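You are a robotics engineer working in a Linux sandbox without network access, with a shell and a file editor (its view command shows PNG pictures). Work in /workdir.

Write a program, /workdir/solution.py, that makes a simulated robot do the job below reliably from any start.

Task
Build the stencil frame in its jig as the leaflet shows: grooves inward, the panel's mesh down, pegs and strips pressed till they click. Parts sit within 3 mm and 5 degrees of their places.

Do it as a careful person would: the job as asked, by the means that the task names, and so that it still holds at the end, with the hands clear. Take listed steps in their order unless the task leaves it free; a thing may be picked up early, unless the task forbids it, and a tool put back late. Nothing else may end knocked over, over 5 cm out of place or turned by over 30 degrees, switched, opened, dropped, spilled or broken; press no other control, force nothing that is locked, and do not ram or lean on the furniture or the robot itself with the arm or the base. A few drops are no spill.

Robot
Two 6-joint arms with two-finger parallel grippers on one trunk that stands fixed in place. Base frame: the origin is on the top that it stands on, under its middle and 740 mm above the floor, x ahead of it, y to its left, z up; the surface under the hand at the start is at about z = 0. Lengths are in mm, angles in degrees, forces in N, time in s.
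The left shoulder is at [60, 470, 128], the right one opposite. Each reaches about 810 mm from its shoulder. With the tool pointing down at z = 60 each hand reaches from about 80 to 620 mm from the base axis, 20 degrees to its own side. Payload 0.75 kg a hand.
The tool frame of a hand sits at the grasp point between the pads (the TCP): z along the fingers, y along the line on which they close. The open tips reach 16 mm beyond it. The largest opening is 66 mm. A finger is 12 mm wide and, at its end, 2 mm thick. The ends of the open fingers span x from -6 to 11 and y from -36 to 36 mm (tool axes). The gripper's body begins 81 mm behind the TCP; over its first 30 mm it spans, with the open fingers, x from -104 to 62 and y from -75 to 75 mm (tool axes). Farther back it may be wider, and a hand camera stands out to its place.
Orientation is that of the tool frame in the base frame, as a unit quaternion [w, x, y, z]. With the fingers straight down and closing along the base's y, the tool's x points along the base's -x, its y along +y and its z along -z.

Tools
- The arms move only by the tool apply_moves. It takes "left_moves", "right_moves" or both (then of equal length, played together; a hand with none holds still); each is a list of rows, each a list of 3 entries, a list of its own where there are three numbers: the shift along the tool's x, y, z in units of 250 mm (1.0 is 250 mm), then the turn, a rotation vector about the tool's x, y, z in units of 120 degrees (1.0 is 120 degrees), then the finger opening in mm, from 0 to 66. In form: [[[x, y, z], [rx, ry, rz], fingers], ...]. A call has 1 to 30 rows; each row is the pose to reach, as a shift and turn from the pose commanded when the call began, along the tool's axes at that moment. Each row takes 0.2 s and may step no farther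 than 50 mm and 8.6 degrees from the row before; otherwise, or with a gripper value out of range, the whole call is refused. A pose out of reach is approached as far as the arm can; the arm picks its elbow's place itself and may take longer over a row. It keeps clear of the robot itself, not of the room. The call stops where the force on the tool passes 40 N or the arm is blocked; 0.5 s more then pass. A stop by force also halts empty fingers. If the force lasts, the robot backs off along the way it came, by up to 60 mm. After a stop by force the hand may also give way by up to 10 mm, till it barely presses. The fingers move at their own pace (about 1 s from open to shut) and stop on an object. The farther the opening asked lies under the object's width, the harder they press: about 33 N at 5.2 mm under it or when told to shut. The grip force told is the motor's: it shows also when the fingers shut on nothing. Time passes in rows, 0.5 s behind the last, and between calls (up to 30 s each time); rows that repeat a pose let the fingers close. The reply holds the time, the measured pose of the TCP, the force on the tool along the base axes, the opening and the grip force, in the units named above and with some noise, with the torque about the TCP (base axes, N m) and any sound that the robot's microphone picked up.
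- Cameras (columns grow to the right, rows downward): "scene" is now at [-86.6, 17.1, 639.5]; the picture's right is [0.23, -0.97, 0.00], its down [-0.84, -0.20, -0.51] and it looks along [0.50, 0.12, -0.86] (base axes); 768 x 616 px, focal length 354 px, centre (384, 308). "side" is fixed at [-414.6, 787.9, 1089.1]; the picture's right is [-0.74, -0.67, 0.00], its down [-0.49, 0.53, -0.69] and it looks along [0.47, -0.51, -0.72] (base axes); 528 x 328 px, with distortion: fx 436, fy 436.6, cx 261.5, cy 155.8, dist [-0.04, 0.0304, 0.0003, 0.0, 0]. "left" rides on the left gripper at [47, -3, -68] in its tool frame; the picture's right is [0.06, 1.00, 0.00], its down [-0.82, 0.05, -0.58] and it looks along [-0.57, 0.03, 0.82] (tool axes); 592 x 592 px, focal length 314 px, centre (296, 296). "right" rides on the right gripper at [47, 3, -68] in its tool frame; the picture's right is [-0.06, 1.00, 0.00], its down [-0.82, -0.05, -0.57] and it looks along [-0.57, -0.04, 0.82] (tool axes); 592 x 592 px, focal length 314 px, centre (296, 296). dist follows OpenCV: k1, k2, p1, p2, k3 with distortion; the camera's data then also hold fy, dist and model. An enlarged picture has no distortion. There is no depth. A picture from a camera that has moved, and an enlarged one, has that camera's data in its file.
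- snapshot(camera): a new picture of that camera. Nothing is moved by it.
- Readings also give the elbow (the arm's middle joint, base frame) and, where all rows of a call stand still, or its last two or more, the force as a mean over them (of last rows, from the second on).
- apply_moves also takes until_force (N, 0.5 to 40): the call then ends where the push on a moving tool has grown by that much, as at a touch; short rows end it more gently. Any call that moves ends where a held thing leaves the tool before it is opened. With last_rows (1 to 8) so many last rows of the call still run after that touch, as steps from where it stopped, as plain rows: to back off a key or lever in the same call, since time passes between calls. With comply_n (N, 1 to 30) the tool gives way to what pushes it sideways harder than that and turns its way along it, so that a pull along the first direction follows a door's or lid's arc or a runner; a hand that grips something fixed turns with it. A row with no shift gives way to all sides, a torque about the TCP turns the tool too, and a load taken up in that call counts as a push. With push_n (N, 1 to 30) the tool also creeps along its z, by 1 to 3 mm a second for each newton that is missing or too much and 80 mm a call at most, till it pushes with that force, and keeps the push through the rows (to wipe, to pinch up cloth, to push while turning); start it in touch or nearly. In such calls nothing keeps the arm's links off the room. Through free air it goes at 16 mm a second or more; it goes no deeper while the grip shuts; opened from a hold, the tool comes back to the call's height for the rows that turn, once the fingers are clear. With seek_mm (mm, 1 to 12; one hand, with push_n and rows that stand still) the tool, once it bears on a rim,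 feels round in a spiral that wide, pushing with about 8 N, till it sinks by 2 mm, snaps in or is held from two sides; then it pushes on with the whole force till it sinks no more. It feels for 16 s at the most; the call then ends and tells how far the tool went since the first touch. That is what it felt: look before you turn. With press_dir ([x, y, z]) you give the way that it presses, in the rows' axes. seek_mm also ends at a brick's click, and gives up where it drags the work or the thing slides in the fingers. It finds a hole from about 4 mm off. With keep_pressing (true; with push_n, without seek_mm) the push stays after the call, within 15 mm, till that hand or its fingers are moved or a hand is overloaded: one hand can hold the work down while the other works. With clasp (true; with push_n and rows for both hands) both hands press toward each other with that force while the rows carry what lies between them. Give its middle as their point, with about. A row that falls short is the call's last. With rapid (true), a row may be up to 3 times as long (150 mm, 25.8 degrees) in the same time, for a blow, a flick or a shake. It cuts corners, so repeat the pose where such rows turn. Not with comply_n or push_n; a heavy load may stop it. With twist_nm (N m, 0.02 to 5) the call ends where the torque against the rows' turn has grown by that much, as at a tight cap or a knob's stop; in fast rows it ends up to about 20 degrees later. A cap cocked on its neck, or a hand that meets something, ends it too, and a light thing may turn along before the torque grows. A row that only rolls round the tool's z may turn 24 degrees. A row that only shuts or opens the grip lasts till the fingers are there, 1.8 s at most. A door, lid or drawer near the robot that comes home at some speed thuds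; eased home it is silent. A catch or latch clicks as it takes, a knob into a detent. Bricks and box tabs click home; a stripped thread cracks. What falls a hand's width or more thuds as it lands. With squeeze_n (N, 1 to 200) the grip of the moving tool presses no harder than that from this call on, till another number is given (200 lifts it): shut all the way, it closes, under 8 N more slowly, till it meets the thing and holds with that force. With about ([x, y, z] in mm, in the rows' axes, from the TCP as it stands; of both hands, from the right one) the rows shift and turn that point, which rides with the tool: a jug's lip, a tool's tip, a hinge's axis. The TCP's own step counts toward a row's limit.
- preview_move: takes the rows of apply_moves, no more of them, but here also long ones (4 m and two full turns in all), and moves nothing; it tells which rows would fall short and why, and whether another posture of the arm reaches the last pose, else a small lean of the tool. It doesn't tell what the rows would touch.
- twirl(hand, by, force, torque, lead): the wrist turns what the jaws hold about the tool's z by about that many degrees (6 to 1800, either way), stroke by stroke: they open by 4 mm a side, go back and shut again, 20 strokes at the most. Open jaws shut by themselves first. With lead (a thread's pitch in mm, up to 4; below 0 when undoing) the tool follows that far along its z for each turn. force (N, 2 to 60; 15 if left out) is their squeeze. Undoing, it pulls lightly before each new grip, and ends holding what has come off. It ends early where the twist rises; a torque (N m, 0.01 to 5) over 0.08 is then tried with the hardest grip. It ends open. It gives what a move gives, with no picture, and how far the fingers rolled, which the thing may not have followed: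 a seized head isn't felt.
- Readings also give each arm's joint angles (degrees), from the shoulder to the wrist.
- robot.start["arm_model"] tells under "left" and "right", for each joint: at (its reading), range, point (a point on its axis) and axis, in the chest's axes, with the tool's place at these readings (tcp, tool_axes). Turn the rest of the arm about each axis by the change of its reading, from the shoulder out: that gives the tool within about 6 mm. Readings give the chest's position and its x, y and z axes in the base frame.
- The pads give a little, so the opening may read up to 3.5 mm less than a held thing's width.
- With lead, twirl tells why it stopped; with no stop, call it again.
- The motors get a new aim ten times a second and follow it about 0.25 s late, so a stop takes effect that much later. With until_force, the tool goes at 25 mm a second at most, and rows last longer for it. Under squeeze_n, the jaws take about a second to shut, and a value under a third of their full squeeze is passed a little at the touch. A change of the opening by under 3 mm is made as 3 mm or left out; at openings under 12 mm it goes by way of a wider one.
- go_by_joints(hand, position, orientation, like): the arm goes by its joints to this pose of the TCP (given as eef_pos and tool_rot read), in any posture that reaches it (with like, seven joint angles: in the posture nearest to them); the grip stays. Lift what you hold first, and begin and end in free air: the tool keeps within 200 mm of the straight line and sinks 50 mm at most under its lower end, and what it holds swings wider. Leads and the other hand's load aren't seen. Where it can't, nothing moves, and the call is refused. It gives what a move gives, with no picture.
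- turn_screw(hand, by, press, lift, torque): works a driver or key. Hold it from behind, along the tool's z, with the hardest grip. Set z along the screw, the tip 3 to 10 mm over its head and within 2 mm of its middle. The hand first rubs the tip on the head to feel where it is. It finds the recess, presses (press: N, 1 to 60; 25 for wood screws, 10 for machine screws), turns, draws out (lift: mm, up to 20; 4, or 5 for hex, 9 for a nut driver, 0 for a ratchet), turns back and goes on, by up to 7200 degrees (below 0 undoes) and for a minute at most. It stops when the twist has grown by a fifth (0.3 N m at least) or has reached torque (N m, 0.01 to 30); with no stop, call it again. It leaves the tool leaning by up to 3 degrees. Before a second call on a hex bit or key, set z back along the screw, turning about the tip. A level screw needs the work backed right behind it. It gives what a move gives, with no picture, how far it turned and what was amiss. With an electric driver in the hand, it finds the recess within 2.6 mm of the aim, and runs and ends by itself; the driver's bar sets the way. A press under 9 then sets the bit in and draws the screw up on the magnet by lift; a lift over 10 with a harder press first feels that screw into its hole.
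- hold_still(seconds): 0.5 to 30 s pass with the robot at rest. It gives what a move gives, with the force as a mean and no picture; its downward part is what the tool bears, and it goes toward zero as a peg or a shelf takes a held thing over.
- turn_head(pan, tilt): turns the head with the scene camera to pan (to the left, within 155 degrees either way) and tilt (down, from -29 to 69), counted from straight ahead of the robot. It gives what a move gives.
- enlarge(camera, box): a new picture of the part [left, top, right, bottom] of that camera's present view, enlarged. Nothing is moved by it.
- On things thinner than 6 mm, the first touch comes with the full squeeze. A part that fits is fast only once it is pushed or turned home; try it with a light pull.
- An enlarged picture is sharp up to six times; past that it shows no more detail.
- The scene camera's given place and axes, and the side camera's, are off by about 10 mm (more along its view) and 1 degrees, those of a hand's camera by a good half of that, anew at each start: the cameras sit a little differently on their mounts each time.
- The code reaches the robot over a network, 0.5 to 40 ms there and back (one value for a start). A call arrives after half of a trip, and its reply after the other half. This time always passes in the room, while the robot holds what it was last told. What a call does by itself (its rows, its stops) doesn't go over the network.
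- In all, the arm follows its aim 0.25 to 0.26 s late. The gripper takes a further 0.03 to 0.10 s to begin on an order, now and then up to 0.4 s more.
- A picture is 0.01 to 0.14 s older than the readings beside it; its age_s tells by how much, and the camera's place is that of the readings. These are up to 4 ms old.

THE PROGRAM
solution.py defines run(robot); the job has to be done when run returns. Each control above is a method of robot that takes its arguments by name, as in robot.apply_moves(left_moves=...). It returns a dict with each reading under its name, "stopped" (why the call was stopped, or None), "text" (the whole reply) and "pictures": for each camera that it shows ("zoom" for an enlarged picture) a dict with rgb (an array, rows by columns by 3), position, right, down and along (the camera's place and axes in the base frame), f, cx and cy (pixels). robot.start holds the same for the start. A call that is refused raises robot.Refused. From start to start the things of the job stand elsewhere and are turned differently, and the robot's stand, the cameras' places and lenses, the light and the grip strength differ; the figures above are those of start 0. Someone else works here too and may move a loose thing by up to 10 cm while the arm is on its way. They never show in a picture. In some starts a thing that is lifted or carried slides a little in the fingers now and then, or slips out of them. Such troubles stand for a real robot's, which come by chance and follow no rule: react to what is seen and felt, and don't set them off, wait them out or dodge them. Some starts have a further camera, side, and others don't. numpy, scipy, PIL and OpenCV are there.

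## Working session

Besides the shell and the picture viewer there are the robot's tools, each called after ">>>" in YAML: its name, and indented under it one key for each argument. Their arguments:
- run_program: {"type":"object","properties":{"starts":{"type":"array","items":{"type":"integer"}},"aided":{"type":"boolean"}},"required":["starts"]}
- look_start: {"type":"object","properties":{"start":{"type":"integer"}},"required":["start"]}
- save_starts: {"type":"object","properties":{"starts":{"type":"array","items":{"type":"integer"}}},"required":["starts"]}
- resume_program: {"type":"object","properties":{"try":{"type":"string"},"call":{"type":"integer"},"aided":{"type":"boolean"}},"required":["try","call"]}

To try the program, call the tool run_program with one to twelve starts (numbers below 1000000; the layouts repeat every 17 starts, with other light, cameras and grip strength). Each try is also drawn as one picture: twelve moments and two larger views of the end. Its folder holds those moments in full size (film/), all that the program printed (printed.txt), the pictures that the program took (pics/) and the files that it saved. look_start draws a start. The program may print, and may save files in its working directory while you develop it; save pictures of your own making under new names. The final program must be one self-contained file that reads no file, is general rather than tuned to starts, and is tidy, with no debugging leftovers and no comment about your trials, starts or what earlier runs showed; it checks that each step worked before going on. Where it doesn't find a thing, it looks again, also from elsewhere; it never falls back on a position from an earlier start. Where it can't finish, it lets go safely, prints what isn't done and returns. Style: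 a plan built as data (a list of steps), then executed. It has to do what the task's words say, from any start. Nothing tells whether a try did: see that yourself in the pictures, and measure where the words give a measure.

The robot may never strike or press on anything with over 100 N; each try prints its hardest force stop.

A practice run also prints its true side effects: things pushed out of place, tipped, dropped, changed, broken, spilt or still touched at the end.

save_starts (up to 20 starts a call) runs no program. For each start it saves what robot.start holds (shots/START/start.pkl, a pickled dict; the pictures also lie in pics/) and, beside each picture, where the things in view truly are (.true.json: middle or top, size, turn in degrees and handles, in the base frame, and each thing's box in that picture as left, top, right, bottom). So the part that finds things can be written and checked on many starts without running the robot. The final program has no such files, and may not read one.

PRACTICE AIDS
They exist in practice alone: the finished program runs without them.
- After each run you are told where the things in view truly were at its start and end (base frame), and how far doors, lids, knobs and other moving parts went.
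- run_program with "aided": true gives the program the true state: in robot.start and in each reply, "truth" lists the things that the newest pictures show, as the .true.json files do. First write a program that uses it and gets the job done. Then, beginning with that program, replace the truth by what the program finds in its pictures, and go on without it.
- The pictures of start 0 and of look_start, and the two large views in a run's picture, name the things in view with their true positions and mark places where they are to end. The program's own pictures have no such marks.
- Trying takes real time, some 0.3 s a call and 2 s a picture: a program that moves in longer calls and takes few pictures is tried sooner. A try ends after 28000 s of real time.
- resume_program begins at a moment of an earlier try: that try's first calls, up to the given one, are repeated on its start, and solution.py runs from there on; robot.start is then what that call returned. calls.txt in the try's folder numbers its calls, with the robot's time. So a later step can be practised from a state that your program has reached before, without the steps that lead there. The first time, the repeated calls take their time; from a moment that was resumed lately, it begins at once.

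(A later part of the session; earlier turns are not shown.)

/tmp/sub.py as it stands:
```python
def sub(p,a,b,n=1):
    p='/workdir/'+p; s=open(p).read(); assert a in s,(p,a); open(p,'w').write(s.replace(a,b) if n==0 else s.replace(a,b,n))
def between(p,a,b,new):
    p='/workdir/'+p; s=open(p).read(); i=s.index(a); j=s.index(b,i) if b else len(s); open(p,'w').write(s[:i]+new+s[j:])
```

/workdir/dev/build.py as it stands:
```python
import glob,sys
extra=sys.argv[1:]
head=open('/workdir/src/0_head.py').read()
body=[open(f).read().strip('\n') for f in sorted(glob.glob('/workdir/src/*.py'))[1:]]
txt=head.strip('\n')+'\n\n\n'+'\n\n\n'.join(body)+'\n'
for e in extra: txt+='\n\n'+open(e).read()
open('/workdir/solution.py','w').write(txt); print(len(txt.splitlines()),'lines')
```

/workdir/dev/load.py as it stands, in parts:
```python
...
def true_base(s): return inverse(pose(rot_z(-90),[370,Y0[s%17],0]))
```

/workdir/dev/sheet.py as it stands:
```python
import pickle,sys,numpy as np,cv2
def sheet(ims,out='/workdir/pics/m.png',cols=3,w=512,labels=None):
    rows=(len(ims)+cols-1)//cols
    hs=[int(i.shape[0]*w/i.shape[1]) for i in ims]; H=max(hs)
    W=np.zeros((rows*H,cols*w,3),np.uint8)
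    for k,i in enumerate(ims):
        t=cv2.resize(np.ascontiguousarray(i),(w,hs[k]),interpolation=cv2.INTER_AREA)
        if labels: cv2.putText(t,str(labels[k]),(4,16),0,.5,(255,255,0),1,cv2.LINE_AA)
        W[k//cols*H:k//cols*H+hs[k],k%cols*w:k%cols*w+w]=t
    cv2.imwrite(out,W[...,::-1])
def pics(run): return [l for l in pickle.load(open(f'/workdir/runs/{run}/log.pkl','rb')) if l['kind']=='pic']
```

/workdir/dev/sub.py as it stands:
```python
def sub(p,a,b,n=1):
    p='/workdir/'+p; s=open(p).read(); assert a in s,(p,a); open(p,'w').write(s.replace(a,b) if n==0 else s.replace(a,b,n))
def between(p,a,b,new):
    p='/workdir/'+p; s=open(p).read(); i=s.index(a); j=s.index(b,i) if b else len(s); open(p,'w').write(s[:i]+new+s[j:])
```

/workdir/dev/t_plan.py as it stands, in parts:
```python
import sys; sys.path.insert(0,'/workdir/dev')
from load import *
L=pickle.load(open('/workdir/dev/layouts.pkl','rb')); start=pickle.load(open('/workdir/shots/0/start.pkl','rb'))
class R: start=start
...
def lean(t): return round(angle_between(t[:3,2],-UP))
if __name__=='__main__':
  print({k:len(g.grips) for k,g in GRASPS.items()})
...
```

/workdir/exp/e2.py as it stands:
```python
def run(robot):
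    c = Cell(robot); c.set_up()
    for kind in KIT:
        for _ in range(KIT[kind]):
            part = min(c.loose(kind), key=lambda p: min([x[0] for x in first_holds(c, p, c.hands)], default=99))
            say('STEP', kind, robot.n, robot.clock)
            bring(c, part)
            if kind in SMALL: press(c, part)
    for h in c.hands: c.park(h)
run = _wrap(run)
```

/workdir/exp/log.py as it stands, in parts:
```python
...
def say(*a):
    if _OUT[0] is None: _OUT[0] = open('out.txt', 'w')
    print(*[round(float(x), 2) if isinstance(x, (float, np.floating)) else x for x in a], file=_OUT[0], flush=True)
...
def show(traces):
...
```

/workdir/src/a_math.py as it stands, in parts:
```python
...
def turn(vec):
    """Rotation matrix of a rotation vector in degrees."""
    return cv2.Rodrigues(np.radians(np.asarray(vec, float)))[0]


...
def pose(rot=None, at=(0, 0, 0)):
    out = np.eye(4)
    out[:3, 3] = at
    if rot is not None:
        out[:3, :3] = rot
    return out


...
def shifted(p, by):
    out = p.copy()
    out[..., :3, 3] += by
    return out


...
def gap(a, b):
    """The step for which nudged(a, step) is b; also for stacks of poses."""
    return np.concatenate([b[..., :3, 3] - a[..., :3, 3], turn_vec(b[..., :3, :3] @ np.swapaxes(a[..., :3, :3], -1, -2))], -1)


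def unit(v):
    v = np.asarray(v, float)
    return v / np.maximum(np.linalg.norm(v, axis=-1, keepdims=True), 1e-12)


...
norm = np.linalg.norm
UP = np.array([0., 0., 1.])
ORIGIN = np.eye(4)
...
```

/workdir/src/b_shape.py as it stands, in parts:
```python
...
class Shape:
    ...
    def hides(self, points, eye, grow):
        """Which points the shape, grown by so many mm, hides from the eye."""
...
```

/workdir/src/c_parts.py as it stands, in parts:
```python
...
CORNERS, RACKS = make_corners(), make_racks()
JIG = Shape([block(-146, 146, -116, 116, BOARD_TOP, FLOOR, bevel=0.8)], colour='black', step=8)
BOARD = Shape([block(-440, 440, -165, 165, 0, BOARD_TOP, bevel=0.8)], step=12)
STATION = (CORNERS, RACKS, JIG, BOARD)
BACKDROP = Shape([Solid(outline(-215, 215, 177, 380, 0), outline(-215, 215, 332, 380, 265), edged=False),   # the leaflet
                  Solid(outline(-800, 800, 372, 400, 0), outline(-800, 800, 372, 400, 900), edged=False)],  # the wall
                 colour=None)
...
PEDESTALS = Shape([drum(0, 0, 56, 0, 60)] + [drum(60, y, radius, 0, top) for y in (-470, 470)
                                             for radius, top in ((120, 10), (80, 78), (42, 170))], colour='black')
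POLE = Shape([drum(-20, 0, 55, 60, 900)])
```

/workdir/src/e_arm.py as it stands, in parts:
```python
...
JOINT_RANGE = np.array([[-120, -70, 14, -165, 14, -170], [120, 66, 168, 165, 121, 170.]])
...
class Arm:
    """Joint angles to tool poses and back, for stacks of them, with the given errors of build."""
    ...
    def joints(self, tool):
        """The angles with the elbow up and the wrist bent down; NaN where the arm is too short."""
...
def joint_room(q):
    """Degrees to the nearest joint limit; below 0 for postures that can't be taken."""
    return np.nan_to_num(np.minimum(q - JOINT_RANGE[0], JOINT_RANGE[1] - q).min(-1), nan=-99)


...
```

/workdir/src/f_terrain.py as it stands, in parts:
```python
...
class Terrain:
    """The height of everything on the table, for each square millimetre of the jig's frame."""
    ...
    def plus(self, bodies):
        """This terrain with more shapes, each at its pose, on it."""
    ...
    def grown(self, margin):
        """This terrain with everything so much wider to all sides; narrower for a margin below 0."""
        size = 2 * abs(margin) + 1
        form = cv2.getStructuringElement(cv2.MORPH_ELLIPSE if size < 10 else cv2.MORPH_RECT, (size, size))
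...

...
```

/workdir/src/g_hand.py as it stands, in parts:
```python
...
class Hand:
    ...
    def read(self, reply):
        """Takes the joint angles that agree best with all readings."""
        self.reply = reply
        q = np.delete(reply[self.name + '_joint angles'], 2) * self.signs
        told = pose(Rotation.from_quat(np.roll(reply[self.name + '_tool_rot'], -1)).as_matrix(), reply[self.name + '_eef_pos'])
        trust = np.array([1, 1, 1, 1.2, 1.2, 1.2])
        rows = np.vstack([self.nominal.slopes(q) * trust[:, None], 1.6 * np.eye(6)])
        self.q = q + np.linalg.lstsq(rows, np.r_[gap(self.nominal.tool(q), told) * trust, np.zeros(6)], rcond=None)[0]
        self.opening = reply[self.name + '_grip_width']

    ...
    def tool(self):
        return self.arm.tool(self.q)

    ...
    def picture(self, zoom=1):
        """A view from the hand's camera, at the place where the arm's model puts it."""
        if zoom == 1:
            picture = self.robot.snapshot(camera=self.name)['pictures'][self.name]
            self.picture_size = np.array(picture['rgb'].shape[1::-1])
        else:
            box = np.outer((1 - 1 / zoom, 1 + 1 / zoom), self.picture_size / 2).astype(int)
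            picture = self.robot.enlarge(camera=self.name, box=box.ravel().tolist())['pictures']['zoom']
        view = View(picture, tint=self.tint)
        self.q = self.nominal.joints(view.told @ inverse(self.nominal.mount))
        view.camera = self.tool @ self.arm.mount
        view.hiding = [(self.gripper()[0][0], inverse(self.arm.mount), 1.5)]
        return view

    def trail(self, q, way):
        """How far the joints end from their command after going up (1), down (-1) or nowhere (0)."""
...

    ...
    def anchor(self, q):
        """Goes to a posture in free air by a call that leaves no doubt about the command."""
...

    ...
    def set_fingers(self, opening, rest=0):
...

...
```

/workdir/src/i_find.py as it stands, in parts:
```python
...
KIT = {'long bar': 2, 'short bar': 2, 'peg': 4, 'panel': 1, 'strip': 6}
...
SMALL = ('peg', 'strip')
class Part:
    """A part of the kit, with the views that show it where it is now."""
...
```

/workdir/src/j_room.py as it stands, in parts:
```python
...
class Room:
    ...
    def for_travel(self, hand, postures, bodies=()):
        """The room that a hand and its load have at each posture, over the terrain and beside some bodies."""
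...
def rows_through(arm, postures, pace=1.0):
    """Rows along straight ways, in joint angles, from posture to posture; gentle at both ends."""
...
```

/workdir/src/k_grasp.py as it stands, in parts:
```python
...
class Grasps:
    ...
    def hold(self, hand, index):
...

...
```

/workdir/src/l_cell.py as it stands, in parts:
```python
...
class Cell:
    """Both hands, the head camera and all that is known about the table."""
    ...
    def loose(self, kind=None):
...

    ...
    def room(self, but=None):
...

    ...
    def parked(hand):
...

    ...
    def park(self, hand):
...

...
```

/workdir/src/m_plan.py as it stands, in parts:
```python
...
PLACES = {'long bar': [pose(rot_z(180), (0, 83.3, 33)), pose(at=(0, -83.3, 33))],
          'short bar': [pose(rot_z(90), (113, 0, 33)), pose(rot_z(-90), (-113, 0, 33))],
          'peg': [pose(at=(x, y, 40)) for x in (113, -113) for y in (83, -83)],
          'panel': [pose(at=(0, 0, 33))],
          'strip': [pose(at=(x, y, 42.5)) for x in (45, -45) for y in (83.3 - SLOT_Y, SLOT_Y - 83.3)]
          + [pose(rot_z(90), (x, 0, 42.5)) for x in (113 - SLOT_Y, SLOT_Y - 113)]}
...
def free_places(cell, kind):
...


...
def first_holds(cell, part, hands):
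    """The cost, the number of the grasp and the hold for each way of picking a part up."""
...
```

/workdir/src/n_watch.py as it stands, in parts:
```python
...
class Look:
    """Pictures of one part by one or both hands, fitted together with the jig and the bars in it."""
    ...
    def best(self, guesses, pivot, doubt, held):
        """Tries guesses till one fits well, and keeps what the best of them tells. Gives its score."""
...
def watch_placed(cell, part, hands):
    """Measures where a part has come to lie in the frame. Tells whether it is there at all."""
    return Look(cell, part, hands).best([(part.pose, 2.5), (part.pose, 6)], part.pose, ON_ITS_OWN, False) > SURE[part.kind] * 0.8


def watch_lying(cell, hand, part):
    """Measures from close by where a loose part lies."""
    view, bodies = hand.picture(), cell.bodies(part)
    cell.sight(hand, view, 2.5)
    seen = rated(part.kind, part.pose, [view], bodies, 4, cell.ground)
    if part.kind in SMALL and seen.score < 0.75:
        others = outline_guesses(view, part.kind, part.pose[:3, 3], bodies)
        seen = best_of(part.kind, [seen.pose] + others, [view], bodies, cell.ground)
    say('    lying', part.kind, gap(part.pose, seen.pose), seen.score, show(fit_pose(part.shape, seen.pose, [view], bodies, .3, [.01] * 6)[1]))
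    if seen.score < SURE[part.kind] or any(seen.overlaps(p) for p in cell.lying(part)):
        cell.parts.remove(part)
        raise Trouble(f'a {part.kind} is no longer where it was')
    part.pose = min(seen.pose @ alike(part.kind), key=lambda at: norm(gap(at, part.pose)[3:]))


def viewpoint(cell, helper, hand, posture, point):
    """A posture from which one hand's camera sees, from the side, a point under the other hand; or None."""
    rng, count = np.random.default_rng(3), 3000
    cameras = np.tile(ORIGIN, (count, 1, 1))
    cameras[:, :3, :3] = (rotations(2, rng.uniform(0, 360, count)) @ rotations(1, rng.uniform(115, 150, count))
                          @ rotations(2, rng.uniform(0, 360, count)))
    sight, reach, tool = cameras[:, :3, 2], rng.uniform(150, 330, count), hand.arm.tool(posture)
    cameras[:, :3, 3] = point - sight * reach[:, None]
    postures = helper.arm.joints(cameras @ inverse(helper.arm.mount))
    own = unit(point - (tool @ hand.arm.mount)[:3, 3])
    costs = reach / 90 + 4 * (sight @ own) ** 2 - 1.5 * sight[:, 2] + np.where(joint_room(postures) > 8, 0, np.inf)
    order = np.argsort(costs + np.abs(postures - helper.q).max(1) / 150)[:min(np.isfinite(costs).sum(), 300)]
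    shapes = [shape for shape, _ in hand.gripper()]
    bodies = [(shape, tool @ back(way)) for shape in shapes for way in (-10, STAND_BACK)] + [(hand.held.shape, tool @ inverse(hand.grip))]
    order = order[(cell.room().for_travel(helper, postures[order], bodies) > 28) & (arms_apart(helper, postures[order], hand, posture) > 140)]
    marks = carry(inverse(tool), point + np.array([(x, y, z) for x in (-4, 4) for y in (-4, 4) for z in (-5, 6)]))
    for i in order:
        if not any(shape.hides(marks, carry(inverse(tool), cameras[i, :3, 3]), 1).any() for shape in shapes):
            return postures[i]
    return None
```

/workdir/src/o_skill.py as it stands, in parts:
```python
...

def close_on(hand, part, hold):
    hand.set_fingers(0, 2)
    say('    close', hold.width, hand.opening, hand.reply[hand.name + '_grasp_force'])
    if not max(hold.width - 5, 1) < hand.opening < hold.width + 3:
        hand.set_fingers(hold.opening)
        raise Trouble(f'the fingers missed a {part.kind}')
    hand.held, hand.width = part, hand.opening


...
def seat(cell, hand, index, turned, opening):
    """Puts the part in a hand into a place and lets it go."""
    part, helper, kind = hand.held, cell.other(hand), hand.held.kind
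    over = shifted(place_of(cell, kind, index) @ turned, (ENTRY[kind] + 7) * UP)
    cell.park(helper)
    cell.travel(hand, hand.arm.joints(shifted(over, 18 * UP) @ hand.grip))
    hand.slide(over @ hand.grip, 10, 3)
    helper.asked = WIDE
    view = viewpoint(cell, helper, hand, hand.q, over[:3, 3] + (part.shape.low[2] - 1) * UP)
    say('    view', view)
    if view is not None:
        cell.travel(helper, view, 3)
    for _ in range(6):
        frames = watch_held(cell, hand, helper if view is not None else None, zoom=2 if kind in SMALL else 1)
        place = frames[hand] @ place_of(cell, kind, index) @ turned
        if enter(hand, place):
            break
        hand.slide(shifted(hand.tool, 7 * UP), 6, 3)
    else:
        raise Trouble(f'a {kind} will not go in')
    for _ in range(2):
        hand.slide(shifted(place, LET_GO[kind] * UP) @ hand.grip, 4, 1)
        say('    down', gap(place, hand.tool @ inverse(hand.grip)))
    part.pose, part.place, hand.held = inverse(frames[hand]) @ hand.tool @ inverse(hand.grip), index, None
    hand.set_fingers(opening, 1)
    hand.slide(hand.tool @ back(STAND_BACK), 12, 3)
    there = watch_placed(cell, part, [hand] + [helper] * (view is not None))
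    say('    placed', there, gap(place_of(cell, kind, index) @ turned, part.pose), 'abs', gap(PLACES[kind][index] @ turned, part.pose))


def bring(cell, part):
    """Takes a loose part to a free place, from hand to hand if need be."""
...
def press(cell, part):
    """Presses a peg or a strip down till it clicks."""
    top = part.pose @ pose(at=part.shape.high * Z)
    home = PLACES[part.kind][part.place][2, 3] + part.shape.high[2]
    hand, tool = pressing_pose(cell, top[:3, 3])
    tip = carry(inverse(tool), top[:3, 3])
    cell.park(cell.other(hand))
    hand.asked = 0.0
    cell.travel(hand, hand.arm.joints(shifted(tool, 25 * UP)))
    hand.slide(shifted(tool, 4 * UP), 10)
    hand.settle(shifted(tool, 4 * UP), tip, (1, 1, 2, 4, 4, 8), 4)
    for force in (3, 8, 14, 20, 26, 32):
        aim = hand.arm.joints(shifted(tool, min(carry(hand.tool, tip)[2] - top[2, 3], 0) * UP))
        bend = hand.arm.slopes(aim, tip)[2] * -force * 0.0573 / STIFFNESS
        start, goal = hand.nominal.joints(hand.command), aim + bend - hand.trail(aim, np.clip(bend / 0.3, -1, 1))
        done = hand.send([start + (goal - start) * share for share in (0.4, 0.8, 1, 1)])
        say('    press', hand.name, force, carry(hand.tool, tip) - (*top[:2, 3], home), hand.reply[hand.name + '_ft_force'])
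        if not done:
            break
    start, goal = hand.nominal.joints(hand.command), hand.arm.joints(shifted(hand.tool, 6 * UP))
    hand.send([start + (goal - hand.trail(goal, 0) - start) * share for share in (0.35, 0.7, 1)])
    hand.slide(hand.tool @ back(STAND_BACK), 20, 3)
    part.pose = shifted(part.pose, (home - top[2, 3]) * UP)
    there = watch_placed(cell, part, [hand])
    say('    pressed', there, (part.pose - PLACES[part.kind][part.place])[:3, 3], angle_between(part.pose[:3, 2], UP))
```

```bash
cd /workdir; cat > dev/dry.py <<'E'
"""Dry run: ideal arms, blank pictures, vision returns its guess."""
import sys; sys.path.insert(0,'/workdir/dev')
import load, traceback
from load import *
G=load._G
L=pickle.load(open('/workdir/dev/layouts.pkl','rb')); start0=pickle.load(open('/workdir/shots/0/start.pkl','rb'))
V='-v' in sys.argv
G['say']=lambda *a: print(*[round(float(x),2) if isinstance(x,(float,np.floating)) else x for x in a]) if V else None
G['show']=lambda t:''
class Fake:
    Refused=RuntimeError
    def __init__(s):
        s.start=start0; s.n=0; s.rows=0; s.pics=0; s.arms={'left':Arm(1),'right':Arm(-1)}; s.open={'left':66,'right':66}; s.width={'left':0,'right':0}; s.cmd={}; s.q={}
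    def reply(s):
        r={'stopped':None,'text':'','sound':''}
        for h in s.cell.hands:
            t=h.nominal.tool(s.q[h.name]); n=h.name
            r.update({n+'_joint angles':np.insert(s.q[n]*h.signs,2,0),n+'_eef_pos':t[:3,3],n+'_tool_rot':np.roll(Rotation.from_matrix(t[:3,:3]).as_quat(),1),n+'_grip_width':s.open[n],n+'_grasp_force':0,n+'_ft_force':0})
        return r
    def move(s,n,t):
        h=s.cell.hands[n=='right']; c=h.nominal.joints(t); assert np.isfinite(c).all(),'unreachable'
        s.cmd[n]=t; lo,hi=c+h.trail(c,1),c+h.trail(c,-1); s.q[n]=np.clip(s.q[n],lo,hi)
    def go_by_joints(s,hand,position,orientation,like): s.move(hand,pose(Rotation.from_quat(np.roll(orientation,-1)).as_matrix(),position)); s.n+=1; return s.reply()
    def apply_moves(s,**k):
        s.n+=1
        for key,rows in k.items():
            n=key[:-6]; c=last=s.cmd[n]; s.rows+=len(rows)
            for a,b,o in rows:
                t=c@pose(turn(np.array(b)*120),np.array(a)*250); d=gap(last,t); assert norm(d[:3])<50 and norm(d[3:])<8.6 and type(o) is float; last=t; s.move(n,t)
                if o>s.width[n]: s.width[n]=0
                s.open[n]=max(o,s.width[n])
        return s.reply()
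    def snapshot(s,camera,box=None):
        s.pics+=1; h=s.cell.hands[camera=='right']; t=h.nominal.tool(s.q[camera])@h.nominal.mount
        return {'pictures':{'zoom' if box else camera:dict(rgb=np.zeros((592,592,3),np.uint8),f=314*(2 if box else 1),cx=296,cy=296,position=t[:3,3],right=t[:3,0],down=t[:3,1],along=t[:3,2])}}
    enlarge=snapshot
def fake(s):
    r=Fake(); c=r.cell=Cell(r); base=true_base(s)
    c.scenery=[(x,ORIGIN) for x in (CORNERS,RACKS,JIG,BACKDROP)]+[(PEDESTALS,base)]
    c.fixed=Terrain().plus([(BOARD,ORIGIN),(POLE,base)]+c.scenery); c.ground=Terrain().plus((x,ORIGIN) for x in STATION).grown(-3)
    for h in c.hands: h.arm=Arm(h.side,base); h.q=r.q[h.name]=c.parked(h)
    for h in c.hands: h.anchor(c.parked(h))
    c.parts=[Part(k,a) for k,a in L[s]]; return c,r
G['support']=lambda *a:.9
G['rated']=lambda kind,guess,*a,**k: Part(kind,guess,[],.9,100)
if '-f' in sys.argv:
    Look.fit=lambda s,guess,pivot,doubt,reach,held:(.9,guess,[v.camera for v in s.views],[b.pose for b in s.bars])
    G['fit_pose']=lambda *a:(0,0)
Cell.sight=lambda *a:True
_close=G['close_on']
def close_on(hand,part,hold): hand.robot.width[hand.name]=hold.width; _close(hand,part,hold)
G['close_on']=close_on
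if __name__=='__main__':
  for s in [int(a) for a in sys.argv[1:] if a[0]!='-'] or range(17):
    c,r=fake(s); t0=time.time()
    try:
        for kind in KIT:
            for _ in range(KIT[kind]):
                part=min(c.loose(kind),key=lambda p:min([x[0] for x in first_holds(c,p,c.hands)],default=99)); bring(c,part)
                if kind in SMALL: press(c,part)
        for h in c.hands: c.park(h)
    except Trouble as e: print(s,kind,'TROUBLE',e,[(f.name,f.lineno) for f in traceback.extract_tb(e.__traceback__)[1:]])
    print(s,'calls',r.n,'rows',r.rows,'pics',r.pics,'cpu',round(time.time()-t0),flush=True)
E
OMP_NUM_THREADS=1 python3 dev/dry.py 2 -v 2>&1 | grep -v '^    \(fit\|press \|down\|lying\|close\)' | cut -c1-170 | (head -24; tail -12)
```

```text
  pick long bar [-300.36  -70.99   18.27] tilt 0.19 cost 2.8 [('left', 34.0, 48.0)] lean 0.19
    reach 0.15 [ 0.15 -0.03  0.01 -0.   -0.01 -0.03]
  plan left 1.4 1.4 1 [('left', 34.0, 0)]
    view [ 47.66   6.68 115.77  58.83  50.98 -27.05]
    hover 0.36 [-0.    0.08  0.54  0.04 -0.04 -0.01]
    enter -4.99 [-0.82 -0.39  4.01 -0.27  0.5  -0.01] [-0.91 -0.44 -5.99]
    placed True [-0.06  0.05  0.19  0.02  0.   -0.01] abs [-0.06  0.05  0.19  0.02  0.   -0.01]
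  pick long bar [-300.36 -135.05   18.15] tilt 0.5 cost 3.02 [('left', 34.0, 48.0)] lean 0.5
    reach 0.48 [ 0.44 -0.19  0.01 -0.02 -0.05 -0.07]
  plan left 1.49 1.49 0 [('left', 34.0, 0)]
    view [ 66.01  26.06  92.08 -57.81  42.4    7.44]
    hover 0.74 [-0.18 -0.18 -1.1  -0.09  0.09 -0.  ]
    enter -4.98 [-0.52 -0.52  4.02 -0.33  0.33 -0.  ] [-0.58 -0.58 -5.98]
    placed True [-0.14 -0.14 -0.76 -0.07  0.07 -0.  ] abs [-0.14 -0.14 -0.76 -0.07  0.07 -0.  ]
  pick short bar [295.13  78.12  18.87] tilt 0.37 cost 2.8 [('right', 34.0, 48.0)] lean 0.37
    reach 0.31 [-0.25 -0.17  0.01 -0.01  0.01  0.04]
  plan right 1.4 1.4 0 [('right', 34.0, 0)]
    view None
    hover 0.33 [ 0.13 -0.08 -0.5  -0.04 -0.06 -0.  ]
    enter -4.98 [ 0.62 -0.43  5.02 -0.28 -0.4  -0.  ] [ 0.69 -0.48 -4.98]
    placed True [ 0.01  0.01  0.38  0.02  0.02 -0.  ] abs [-0.09 -0.05  0.38  0.02  0.02  0.03]
  pick short bar [332.34 227.58  10.52] tilt 0.72 cost 8.94 [('right', 34.0, 48.0), ('left', 34.0, 46.0)] lean 15.11
    reach 0.72 [ 0.19 -0.69 -0.68 -0.15 -0.02 -0.1 ]
  plan right inf 6.36 1 [('right', 34.0, 15), ('left', 34.0, 15)]
```

```bash
cd /workdir; export OMP_NUM_THREADS=1; python3 dev/dry.py 2 -v 2>&1 > /tmp/a.txt & python3 dev/dry.py 0 1 5 6 15 -f 2>&1 | tail -20; wait; grep -c . /tmp/a.txt; grep 'view\|calls\|TROUB' /tmp/a.txt
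```

```text
0 peg TROUBLE the right arm cannot go that way [('press', 192), ('slide', 123)]
0 calls 218 rows 1745 pics 65 cpu 12
1 peg TROUBLE the right arm cannot go that way [('press', 192), ('slide', 123)]
1 calls 102 rows 798 pics 32 cpu 4
5 panel TROUBLE the left arm found no clear way [('bring', 148), ('seat', 109), ('travel', 51)]
5 calls 217 rows 1699 pics 66 cpu 10
6 peg TROUBLE the left arm cannot go that way [('press', 192), ('slide', 123)]
6 calls 180 rows 1485 pics 52 cpu 7
15 peg TROUBLE the left arm cannot go that way [('press', 192), ('slide', 123)]
15 calls 179 rows 1496 pics 52 cpu 6
167
    view [ 47.66   6.68 115.77  58.83  50.98 -27.05]
    view [ 66.01  26.06  92.08 -57.81  42.4    7.44]
    view None
    view [67.55 38.73 63.21 -5.26 48.83 11.27]
    view [-44.44  37.67  63.76 -31.12  89.53  64.06]
    view [ 70.02  38.01  60.58 -11.66  43.23  76.86]
    view [ 51.61  16.28  88.9   33.15  61.28 -39.92]
    view [ 27.16  43.72  59.18  41.05  88.   -48.07]
2 peg TROUBLE the right arm cannot go that way [('press', 192), ('slide', 123)]
2 calls 225 rows 1890 pics 65 cpu 17
```

```bash
cd /workdir; sed -i "s/^Cell.sight=.*/Cell.sight=lambda *a:True\nG['STIFFNESS']=STIFFNESS*100/" dev/dry.py; cat > /tmp/t.py <<'E'
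import sys; sys.path.insert(0,'/workdir/dev'); sys.argv.append('-f')
from dry import *
G=load._G
_r=G['route']
def route(hand,goal,room,bodies,detours):
    r=_r(hand,goal,room,bodies,detours)
    if r is None:
        print('from',hand.q,hand.tool[:3,3],'to',goal,hand.arm.tool(goal)[:3,3],room.for_travel(hand,np.array([hand.q,goal]),bodies))
        for lift in (0,18):
            ch=rows_through(hand.arm,[hand.q,hand.q-(0,lift,0,0,0,0),goal-(0,lift,0,0,0,0),goal],.4); print(room.for_travel(hand,ch,bodies).round()[::2])
    return r
G['route']=route
c,r=fake(5)
for p in c.parts:
    if p.kind.endswith('bar'): p.place=free_places(c,p.kind)[0]; p.pose=PLACES[p.kind][p.place]
try: bring(c,c.loose('panel')[0])
except Trouble as e: print(e)
E
OMP_NUM_THREADS=1 python3 /tmp/t.py
```

```text
(no output)
```

```bash
cd /workdir; python3 - <<'E'
s=open('/tmp/t.py').read()
s=s[:s.index("for p in c.parts:")]+'''
try:
    for kind in list(KIT)[:4]:
        for _ in range(KIT[kind]):
            part=min(c.loose(kind),key=lambda p:min([x[0] for x in first_holds(c,p,c.hands)],default=99)); bring(c,part)
            if kind in SMALL: press(c,part)
except Trouble as e: print(e)
'''
open('/tmp/t.py','w').write(s)
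E
OMP_NUM_THREADS=1 python3 /tmp/t.py
```

```text
from [12.43 25.91 83.21 -0.   70.98 31.7 ] [-390.69  146.82   73.87] to [ -49.41    8.57  105.53    0.     65.9  -139.4 ] [ -3.37 -64.44  93.51] [34.32 19.28]
[ 35. -31. -55. -67. -80. -87. -92. -93. -88. -81. -69. -53. -31.  -7.   5.   6.   6.   7.   7.   8.  19.]
[ 40.  61.  83. 105. 127. 138. 121. 109. 105. 100.  97.  97.  99. 104. 112. 122. 133. 135. 135. 134. 137. 132. 132. 127. 123. 119.  95.  69.  43.  14.]
the left arm found no clear way
```

```bash
cd /workdir; python3 - <<'E'
import sys; sys.path.insert(0,'/workdir/dev')
from sub import *
between('src/j_room.py',"def route(",None,'''def raised(arm, q, height):
    """A posture whose tool is higher: straight up if the arm can, else by the shoulder."""
    straight = arm.joints(shifted(arm.tool(q), height * UP))
    if joint_room(straight) > 2 and np.abs(straight - q).max() < 50:
        return straight
    return np.maximum(q - (0, height / 7, 0, 0, 0, 0), np.minimum(q, JOINT_RANGE[0]))


def route(hand, goal, room, bodies, detours):
    """Rows that take a hand to a posture clear of everything, or None."""
    ends = np.minimum(room.for_travel(hand, np.array([hand.q, goal]), bodies) - 3, 8)
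    for via, lift in itertools.product([[]] + [[q] for q in detours], (0, 35, 70, 120, 190)):
        postures = [hand.q] + [raised(hand.arm, q, lift) for q in [hand.q] + via + [goal]] + [goal]
        checked = rows_through(hand.arm, postures, 0.4)
        points = hand.arm.tool(np.vstack([hand.q, checked]))[:, :3, 3]
        wanted = np.minimum(ends[0] + norm(points[1:] - points[0], axis=1) / 6, ends[1] + norm(points[1:] - points[-1], axis=1) / 6)
        if (room.for_travel(hand, checked, bodies) >= np.minimum(wanted, 22)).all():
            return rows_through(hand.arm, postures, 0.8 if hand.held else 1)
    return None
''')
sub('src/n_watch.py',"        if not any(shape.hides(marks,","        if hand.held.kind not in SMALL or not any(shape.hides(marks,")
E
export OMP_NUM_THREADS=1; python3 dev/dry.py 0 1 2 3 4 5 6 7 8 -f > /tmp/a.txt 2>&1 & python3 dev/dry.py 9 10 11 12 13 14 15 16 -f 2>&1 | tail -20; wait; tail -20 /tmp/a.txt
```

```text
9 strip TROUBLE there is no way to take a strip [('bring', 136), ('pick_up', 39)]
9 calls 226 rows 1827 pics 70 cpu 11
10 strip TROUBLE there is no way to take a strip [('bring', 136), ('pick_up', 39)]
10 calls 240 rows 1969 pics 74 cpu 12
11 strip TROUBLE there is no way to take a strip [('bring', 136), ('pick_up', 39)]
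11 calls 244 rows 1965 pics 74 cpu 13
12 strip TROUBLE there is no way to take a strip [('bring', 136), ('pick_up', 39)]
12 calls 239 rows 1933 pics 74 cpu 13
13 strip TROUBLE there is no way to take a strip [('bring', 136), ('pick_up', 39)]
13 calls 260 rows 2123 pics 78 cpu 13
14 strip TROUBLE there is no way to take a strip [('bring', 136), ('pick_up', 39)]
14 calls 248 rows 1997 pics 78 cpu 13
15 long bar TROUBLE the right arm found no clear way [('bring', 148), ('seat', 115), ('travel', 51)]
15 calls 9 rows 54 pics 2 cpu 1
16 long bar TROUBLE the right arm found no clear way [('bring', 148), ('seat', 115), ('travel', 51)]
16 calls 12 rows 119 pics 2 cpu 1
0 strip TROUBLE there is no way to take a strip [('bring', 136), ('pick_up', 39)]
0 calls 243 rows 1958 pics 74 cpu 15
1 short bar TROUBLE the left arm found no clear way [('bring', 149), ('hand_over', 71), ('travel', 51)]
1 calls 58 rows 477 pics 20 cpu 2
2 strip TROUBLE there is no way to take a strip [('bring', 136), ('pick_up', 39)]
2 calls 246 rows 2065 pics 74 cpu 11
3 strip TROUBLE there is no way to take a strip [('bring', 136), ('pick_up', 39)]
3 calls 236 rows 1890 pics 74 cpu 11
4 short bar TROUBLE the left arm found no clear way [('bring', 149), ('hand_over', 71), ('travel', 51)]
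4 calls 60 rows 495 pics 20 cpu 3
5 strip TROUBLE there is no way to take a strip [('bring', 136), ('pick_up', 39)]
5 calls 228 rows 1779 pics 70 cpu 11
6 long bar TROUBLE the right arm found no clear way [('bring', 148), ('seat', 115), ('travel', 51)]
6 calls 10 rows 79 pics 2 cpu 1
7 strip TROUBLE there is no way to take a strip [('bring', 136), ('pick_up', 39)]
7 calls 240 rows 1959 pics 74 cpu 12
8 strip TROUBLE there is no way to take a strip [('bring', 136), ('pick_up', 39)]
8 calls 242 rows 1967 pics 74 cpu 10
```

```bash
cd /workdir; python3 - <<'E'
import sys; sys.path.insert(0,'/workdir/dev')
from sub import *
between('src/j_room.py',"def raised(","def route(",'''def raised(arm, q, height, drawn_in):
    """A posture whose tool is higher and nearer to the shoulder; by the shoulder alone if need be."""
    tool = arm.tool(q)
    straight = arm.joints(shifted(tool, height * UP + drawn_in * unit((arm.foot - tool)[:3, 3] * (1, 1, 0))))
    if joint_room(straight) > 2 and np.abs(straight - q).max() < 70:
        return straight
    return np.maximum(q - (0, height / 7, 0, 0, 0, 0), np.minimum(q, JOINT_RANGE[0]))


''')
sub('src/j_room.py',"    for via, lift in itertools.product([[]] + [[q] for q in detours], (0, 35, 70, 120, 190)):\n        postures = [hand.q] + [raised(hand.arm, q, lift) for q in [hand.q] + via + [goal]] + [goal]",
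"    lifts = ((0, 0), (35, 0), (70, 0), (40, 60), (120, 0), (90, 120), (190, 0), (190, 120))\n    for via, lift in itertools.product([[]] + [[q] for q in detours], lifts):\n        postures = [hand.q] + [raised(hand.arm, q, *lift) for q in [hand.q] + via + [goal]] + [goal]")
sub('src/n_watch.py',"best([(part.pose, 2.5), (part.pose, 6)], part.pose,","best([(part.pose, 2.5), (home, 2.5), (part.pose, 6)], part.pose,")
sub('src/n_watch.py',"    return Look(cell, part, hands).best(","    home = shifted(part.pose, (PLACES[part.kind][part.place][2, 3] - part.pose[2, 3]) * UP)\n    return Look(cell, part, hands).best(")
sub('src/o_skill.py',"    hand.set_fingers(opening, 1)\n","    if kind not in SMALL:\n        part.pose[2, 3] = PLACES[kind][index][2, 3]\n    hand.set_fingers(opening, 1)\n")
E
export OMP_NUM_THREADS=1; python3 dev/dry.py 0 1 2 3 4 5 6 7 8 -f > /tmp/a.txt 2>&1 & python3 dev/dry.py 9 10 11 12 13 14 15 16 -f 2>&1 | tail -20; wait; tail -20 /tmp/a.txt
```

```text
9 calls 411 rows 3219 pics 120 cpu 25
10 calls 415 rows 3338 pics 120 cpu 18
11 calls 418 rows 3240 pics 120 cpu 17
12 calls 429 rows 3423 pics 124 cpu 16
13 calls 436 rows 3413 pics 122 cpu 16
14 calls 422 rows 3232 pics 124 cpu 16
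15 calls 418 rows 3310 pics 116 cpu 24
16 calls 432 rows 3533 pics 120 cpu 29
0 calls 432 rows 3413 pics 124 cpu 26
1 calls 429 rows 3455 pics 124 cpu 25
2 calls 440 rows 3592 pics 124 cpu 25
3 calls 410 rows 3135 pics 118 cpu 23
4 calls 411 rows 3123 pics 118 cpu 23
5 calls 394 rows 3001 pics 110 cpu 15
6 calls 400 rows 3078 pics 112 cpu 19
7 calls 425 rows 3357 pics 124 cpu 19
8 calls 426 rows 3346 pics 124 cpu 18
```

```bash
cd /workdir
python3 dev/build.py exp/log.py exp/e2.py; OMP_NUM_THREADS=1 python3 -c "import solution"
```

```text
2016 lines
```

>>> run_program:
  starts: [2,3,6]

```text
start 2: the program ran to its end; ended at 847 s after 518 calls; force stops 4, the hardest at 49 N; side effects: frame strip4 is still touched; picture: runs/017_start2/film.png
truly, at the start (base frame, mm): long frame bar middle [235.0, 380.0, 19.0], turned -90.0 degrees; short frame bar middle [448.0, -215.0, 19.0], turned -90.0 degrees; long frame bar middle [299.0, 380.0, 19.0], turned -90.0 degrees; short frame bar middle [598.0, -252.0, 10.0], turned -123.0 degrees; stencil panel middle [440.0, 380.0, 19.0], turned -90.0 degrees; corner peg middle [210.0, -134.0, 18.0], turned -85.0 degrees; corner peg middle [205.0, -340.0, 18.0], turned 59.0 degrees; corner peg middle [393.0, -101.0, 18.0], turned -49.0 degrees; corner peg middle [262.0, -234.0, 18.0], turned -77.0 degrees; locking strip middle [159.0, -167.0, 9.0], turned -62.0 degrees; locking strip middle [293.0, -391.0, 9.0], turned 7.0 degrees; locking strip middle [342.0, -155.0, 21.0], turned -90.0 degrees; locking strip middle [366.0, -228.0, 17.0], turned 7.0 degrees; locking strip middle [170.0, -252.0, 9.0], turned 130.0 degrees; locking strip middle [432.0, -396.0, 9.0], turned 12.0 degrees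; frame jig middle [370.0, 80.0, 21.0], turned -90.0 degrees
truly, at the end (base frame, mm): long frame bar middle [453.0, 79.0, 33.0], turned 90.0 degrees; short frame bar middle [370.0, -34.0, 33.0], turned 0.0 degrees; long frame bar middle [287.0, 79.0, 33.0], turned -90.0 degrees; short frame bar middle [370.0, 193.0, 33.0], turned -180.0 degrees; stencil panel middle [370.0, 76.0, 41.0], turned -90.0 degrees; corner peg middle [453.0, -34.0, 40.0], turned -24.0 degrees; corner peg middle [287.0, -34.0, 48.0], turned -165.0 degrees; corner peg middle [453.0, 192.0, 40.0], turned 92.0 degrees; corner peg middle [287.0, 192.0, 40.0], turned 98.0 degrees; locking strip middle [159.0, -167.0, 9.0], turned -62.0 degrees; locking strip middle [293.0, -391.0, 9.0], turned 7.0 degrees; locking strip middle [342.0, -155.0, 21.0], turned -90.0 degrees; locking strip middle [367.0, -228.0, 17.0], turned 7.0 degrees; locking strip middle [368.0, -31.0, 67.0], turned 180.0 degrees; locking strip middle [432.0, -396.0, 9.0], turned 12.0 degrees; frame parts board middle [370.0, 80.0, 12.0], turned -90.0 degrees

start 3: the program ran to its end; ended at 704 s after 423 calls; force stops 4, the hardest at 44 N; side effects: none; picture: runs/017_start3/film.png
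truly, at the start (base frame, mm): long frame bar middle [136.0, 291.0, 16.0], turned -160.0 degrees; short frame bar middle [448.0, -265.0, 19.0], turned -90.0 degrees; long frame bar middle [299.0, 330.0, 19.0], turned -90.0 degrees; short frame bar middle [510.0, -265.0, 19.0], turned -90.0 degrees; stencil panel middle [476.0, 333.0, 19.0], turned -3.0 degrees; corner peg middle [201.0, -110.0, 12.0], turned -167.0 degrees; corner peg middle [469.0, -398.0, 18.0], turned 150.0 degrees; corner peg middle [271.0, -450.0, 9.0], turned -92.0 degrees; corner peg middle [236.0, -427.0, 15.0], turned -13.0 degrees; locking strip middle [295.0, -205.0, 21.0], turned -90.0 degrees; locking strip middle [340.0, -442.0, 8.0], turned 133.0 degrees; locking strip middle [158.0, -235.0, 9.0], turned 25.0 degrees; locking strip middle [342.0, -325.0, 21.0], turned -90.0 degrees; locking strip middle [576.0, -248.0, 9.0], turned 91.0 degrees; locking strip middle [158.0, -358.0, 9.0], turned 9.0 degrees; frame jig middle [370.0, 30.0, 21.0], turned -90.0 degrees
truly, at the end (base frame, mm): long frame bar middle [453.0, 31.0, 33.0], turned 90.0 degrees; short frame bar middle [371.0, 143.0, 33.0], turned -180.0 degrees; long frame bar middle [288.0, 30.0, 33.0], turned -90.0 degrees; short frame bar middle [370.0, -83.0, 33.0], turned 0.0 degrees; stencil panel middle [475.0, 335.0, 19.0], turned -3.0 degrees; corner peg middle [453.0, -82.0, 40.0], turned -45.0 degrees; corner peg middle [453.0, 144.0, 40.0], turned 77.0 degrees; corner peg middle [288.0, 142.0, 48.0], turned 85.0 degrees; corner peg middle [288.0, -83.0, 40.0], turned -108.0 degrees; locking strip middle [295.0, -205.0, 21.0], turned -90.0 degrees; locking strip middle [340.0, -442.0, 8.0], turned 133.0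 degrees; locking strip middle [158.0, -235.0, 9.0], turned 25.0 degrees; locking strip middle [342.0, -325.0, 21.0], turned -90.0 degrees; locking strip middle [576.0, -248.0, 9.0], turned 91.0 degrees; locking strip middle [158.0, -358.0, 9.0], turned 9.0 degrees; frame jig middle [370.0, 30.0, 21.0], turned -90.0 degrees

start 6: the program ran to its end; ended at 134 s after 78 calls; force stops 0; side effects: none; picture: runs/017_start6/film.png
truly, at the start (base frame, mm): long frame bar middle [102.0, 177.0, 10.0], turned -99.0 degrees; short frame bar middle [448.0, -415.0, 19.0], turned -90.0 degrees; long frame bar middle [299.0, 245.0, 19.0], turned 102.0 degrees; short frame bar middle [581.0, -426.0, 15.0], turned 140.0 degrees; stencil panel middle [503.0, 212.0, 19.0], turned -90.0 degrees; corner peg middle [144.0, -265.0, 8.0], turned -25.0 degrees; corner peg middle [210.0, -424.0, 18.0], turned 169.0 degrees; corner peg middle [326.0, -306.0, 18.0], turned -51.0 degrees; corner peg middle [194.0, -494.0, 15.0], turned -67.0 degrees; locking strip middle [138.0, -350.0, 9.0], turned -33.0 degrees; locking strip middle [200.0, -588.0, 9.0], turned -1.0 degrees; locking strip middle [275.0, -495.0, 17.0], turned -78.0 degrees; locking strip middle [275.0, -376.0, 17.0], turned -97.0 degrees; locking strip middle [389.0, -355.0, 21.0], turned -90.0 degrees; locking strip middle [327.0, -529.0, 17.0], turned 93.0 degrees; frame jig middle [370.0, -120.0, 21.0], turned -90.0 degrees
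truly, at the end (base frame, mm): long frame bar middle [287.0, -120.0, 33.0], turned -90.0 degrees; short frame bar middle [448.0, -415.0, 19.0], turned -90.0 degrees; long frame bar middle [299.0, 245.0, 19.0], turned 102.0 degrees; short frame bar middle [581.0, -426.0, 15.0], turned 140.0 degrees; stencil panel middle [503.0, 212.0, 19.0], turned -90.0 degrees; corner peg middle [144.0, -265.0, 8.0], turned -25.0 degrees; corner peg middle [210.0, -424.0, 18.0], turned 169.0 degrees; corner peg middle [326.0, -306.0, 18.0], turned -42.0 degrees; corner peg middle [194.0, -494.0, 15.0], turned -67.0 degrees; locking strip middle [138.0, -350.0, 9.0], turned -33.0 degrees; locking strip middle [200.0, -588.0, 9.0], turned -1.0 degrees; locking strip middle [275.0, -495.0, 17.0], turned -78.0 degrees; locking strip middle [275.0, -376.0, 17.0], turned -97.0 degrees; locking strip middle [389.0, -355.0, 21.0], turned -90.0 degrees; locking strip middle [327.0, -529.0, 17.0], turned 93.0 degrees; frame jig middle [370.0, -120.0, 21.0], turned -90.0 degrees
```

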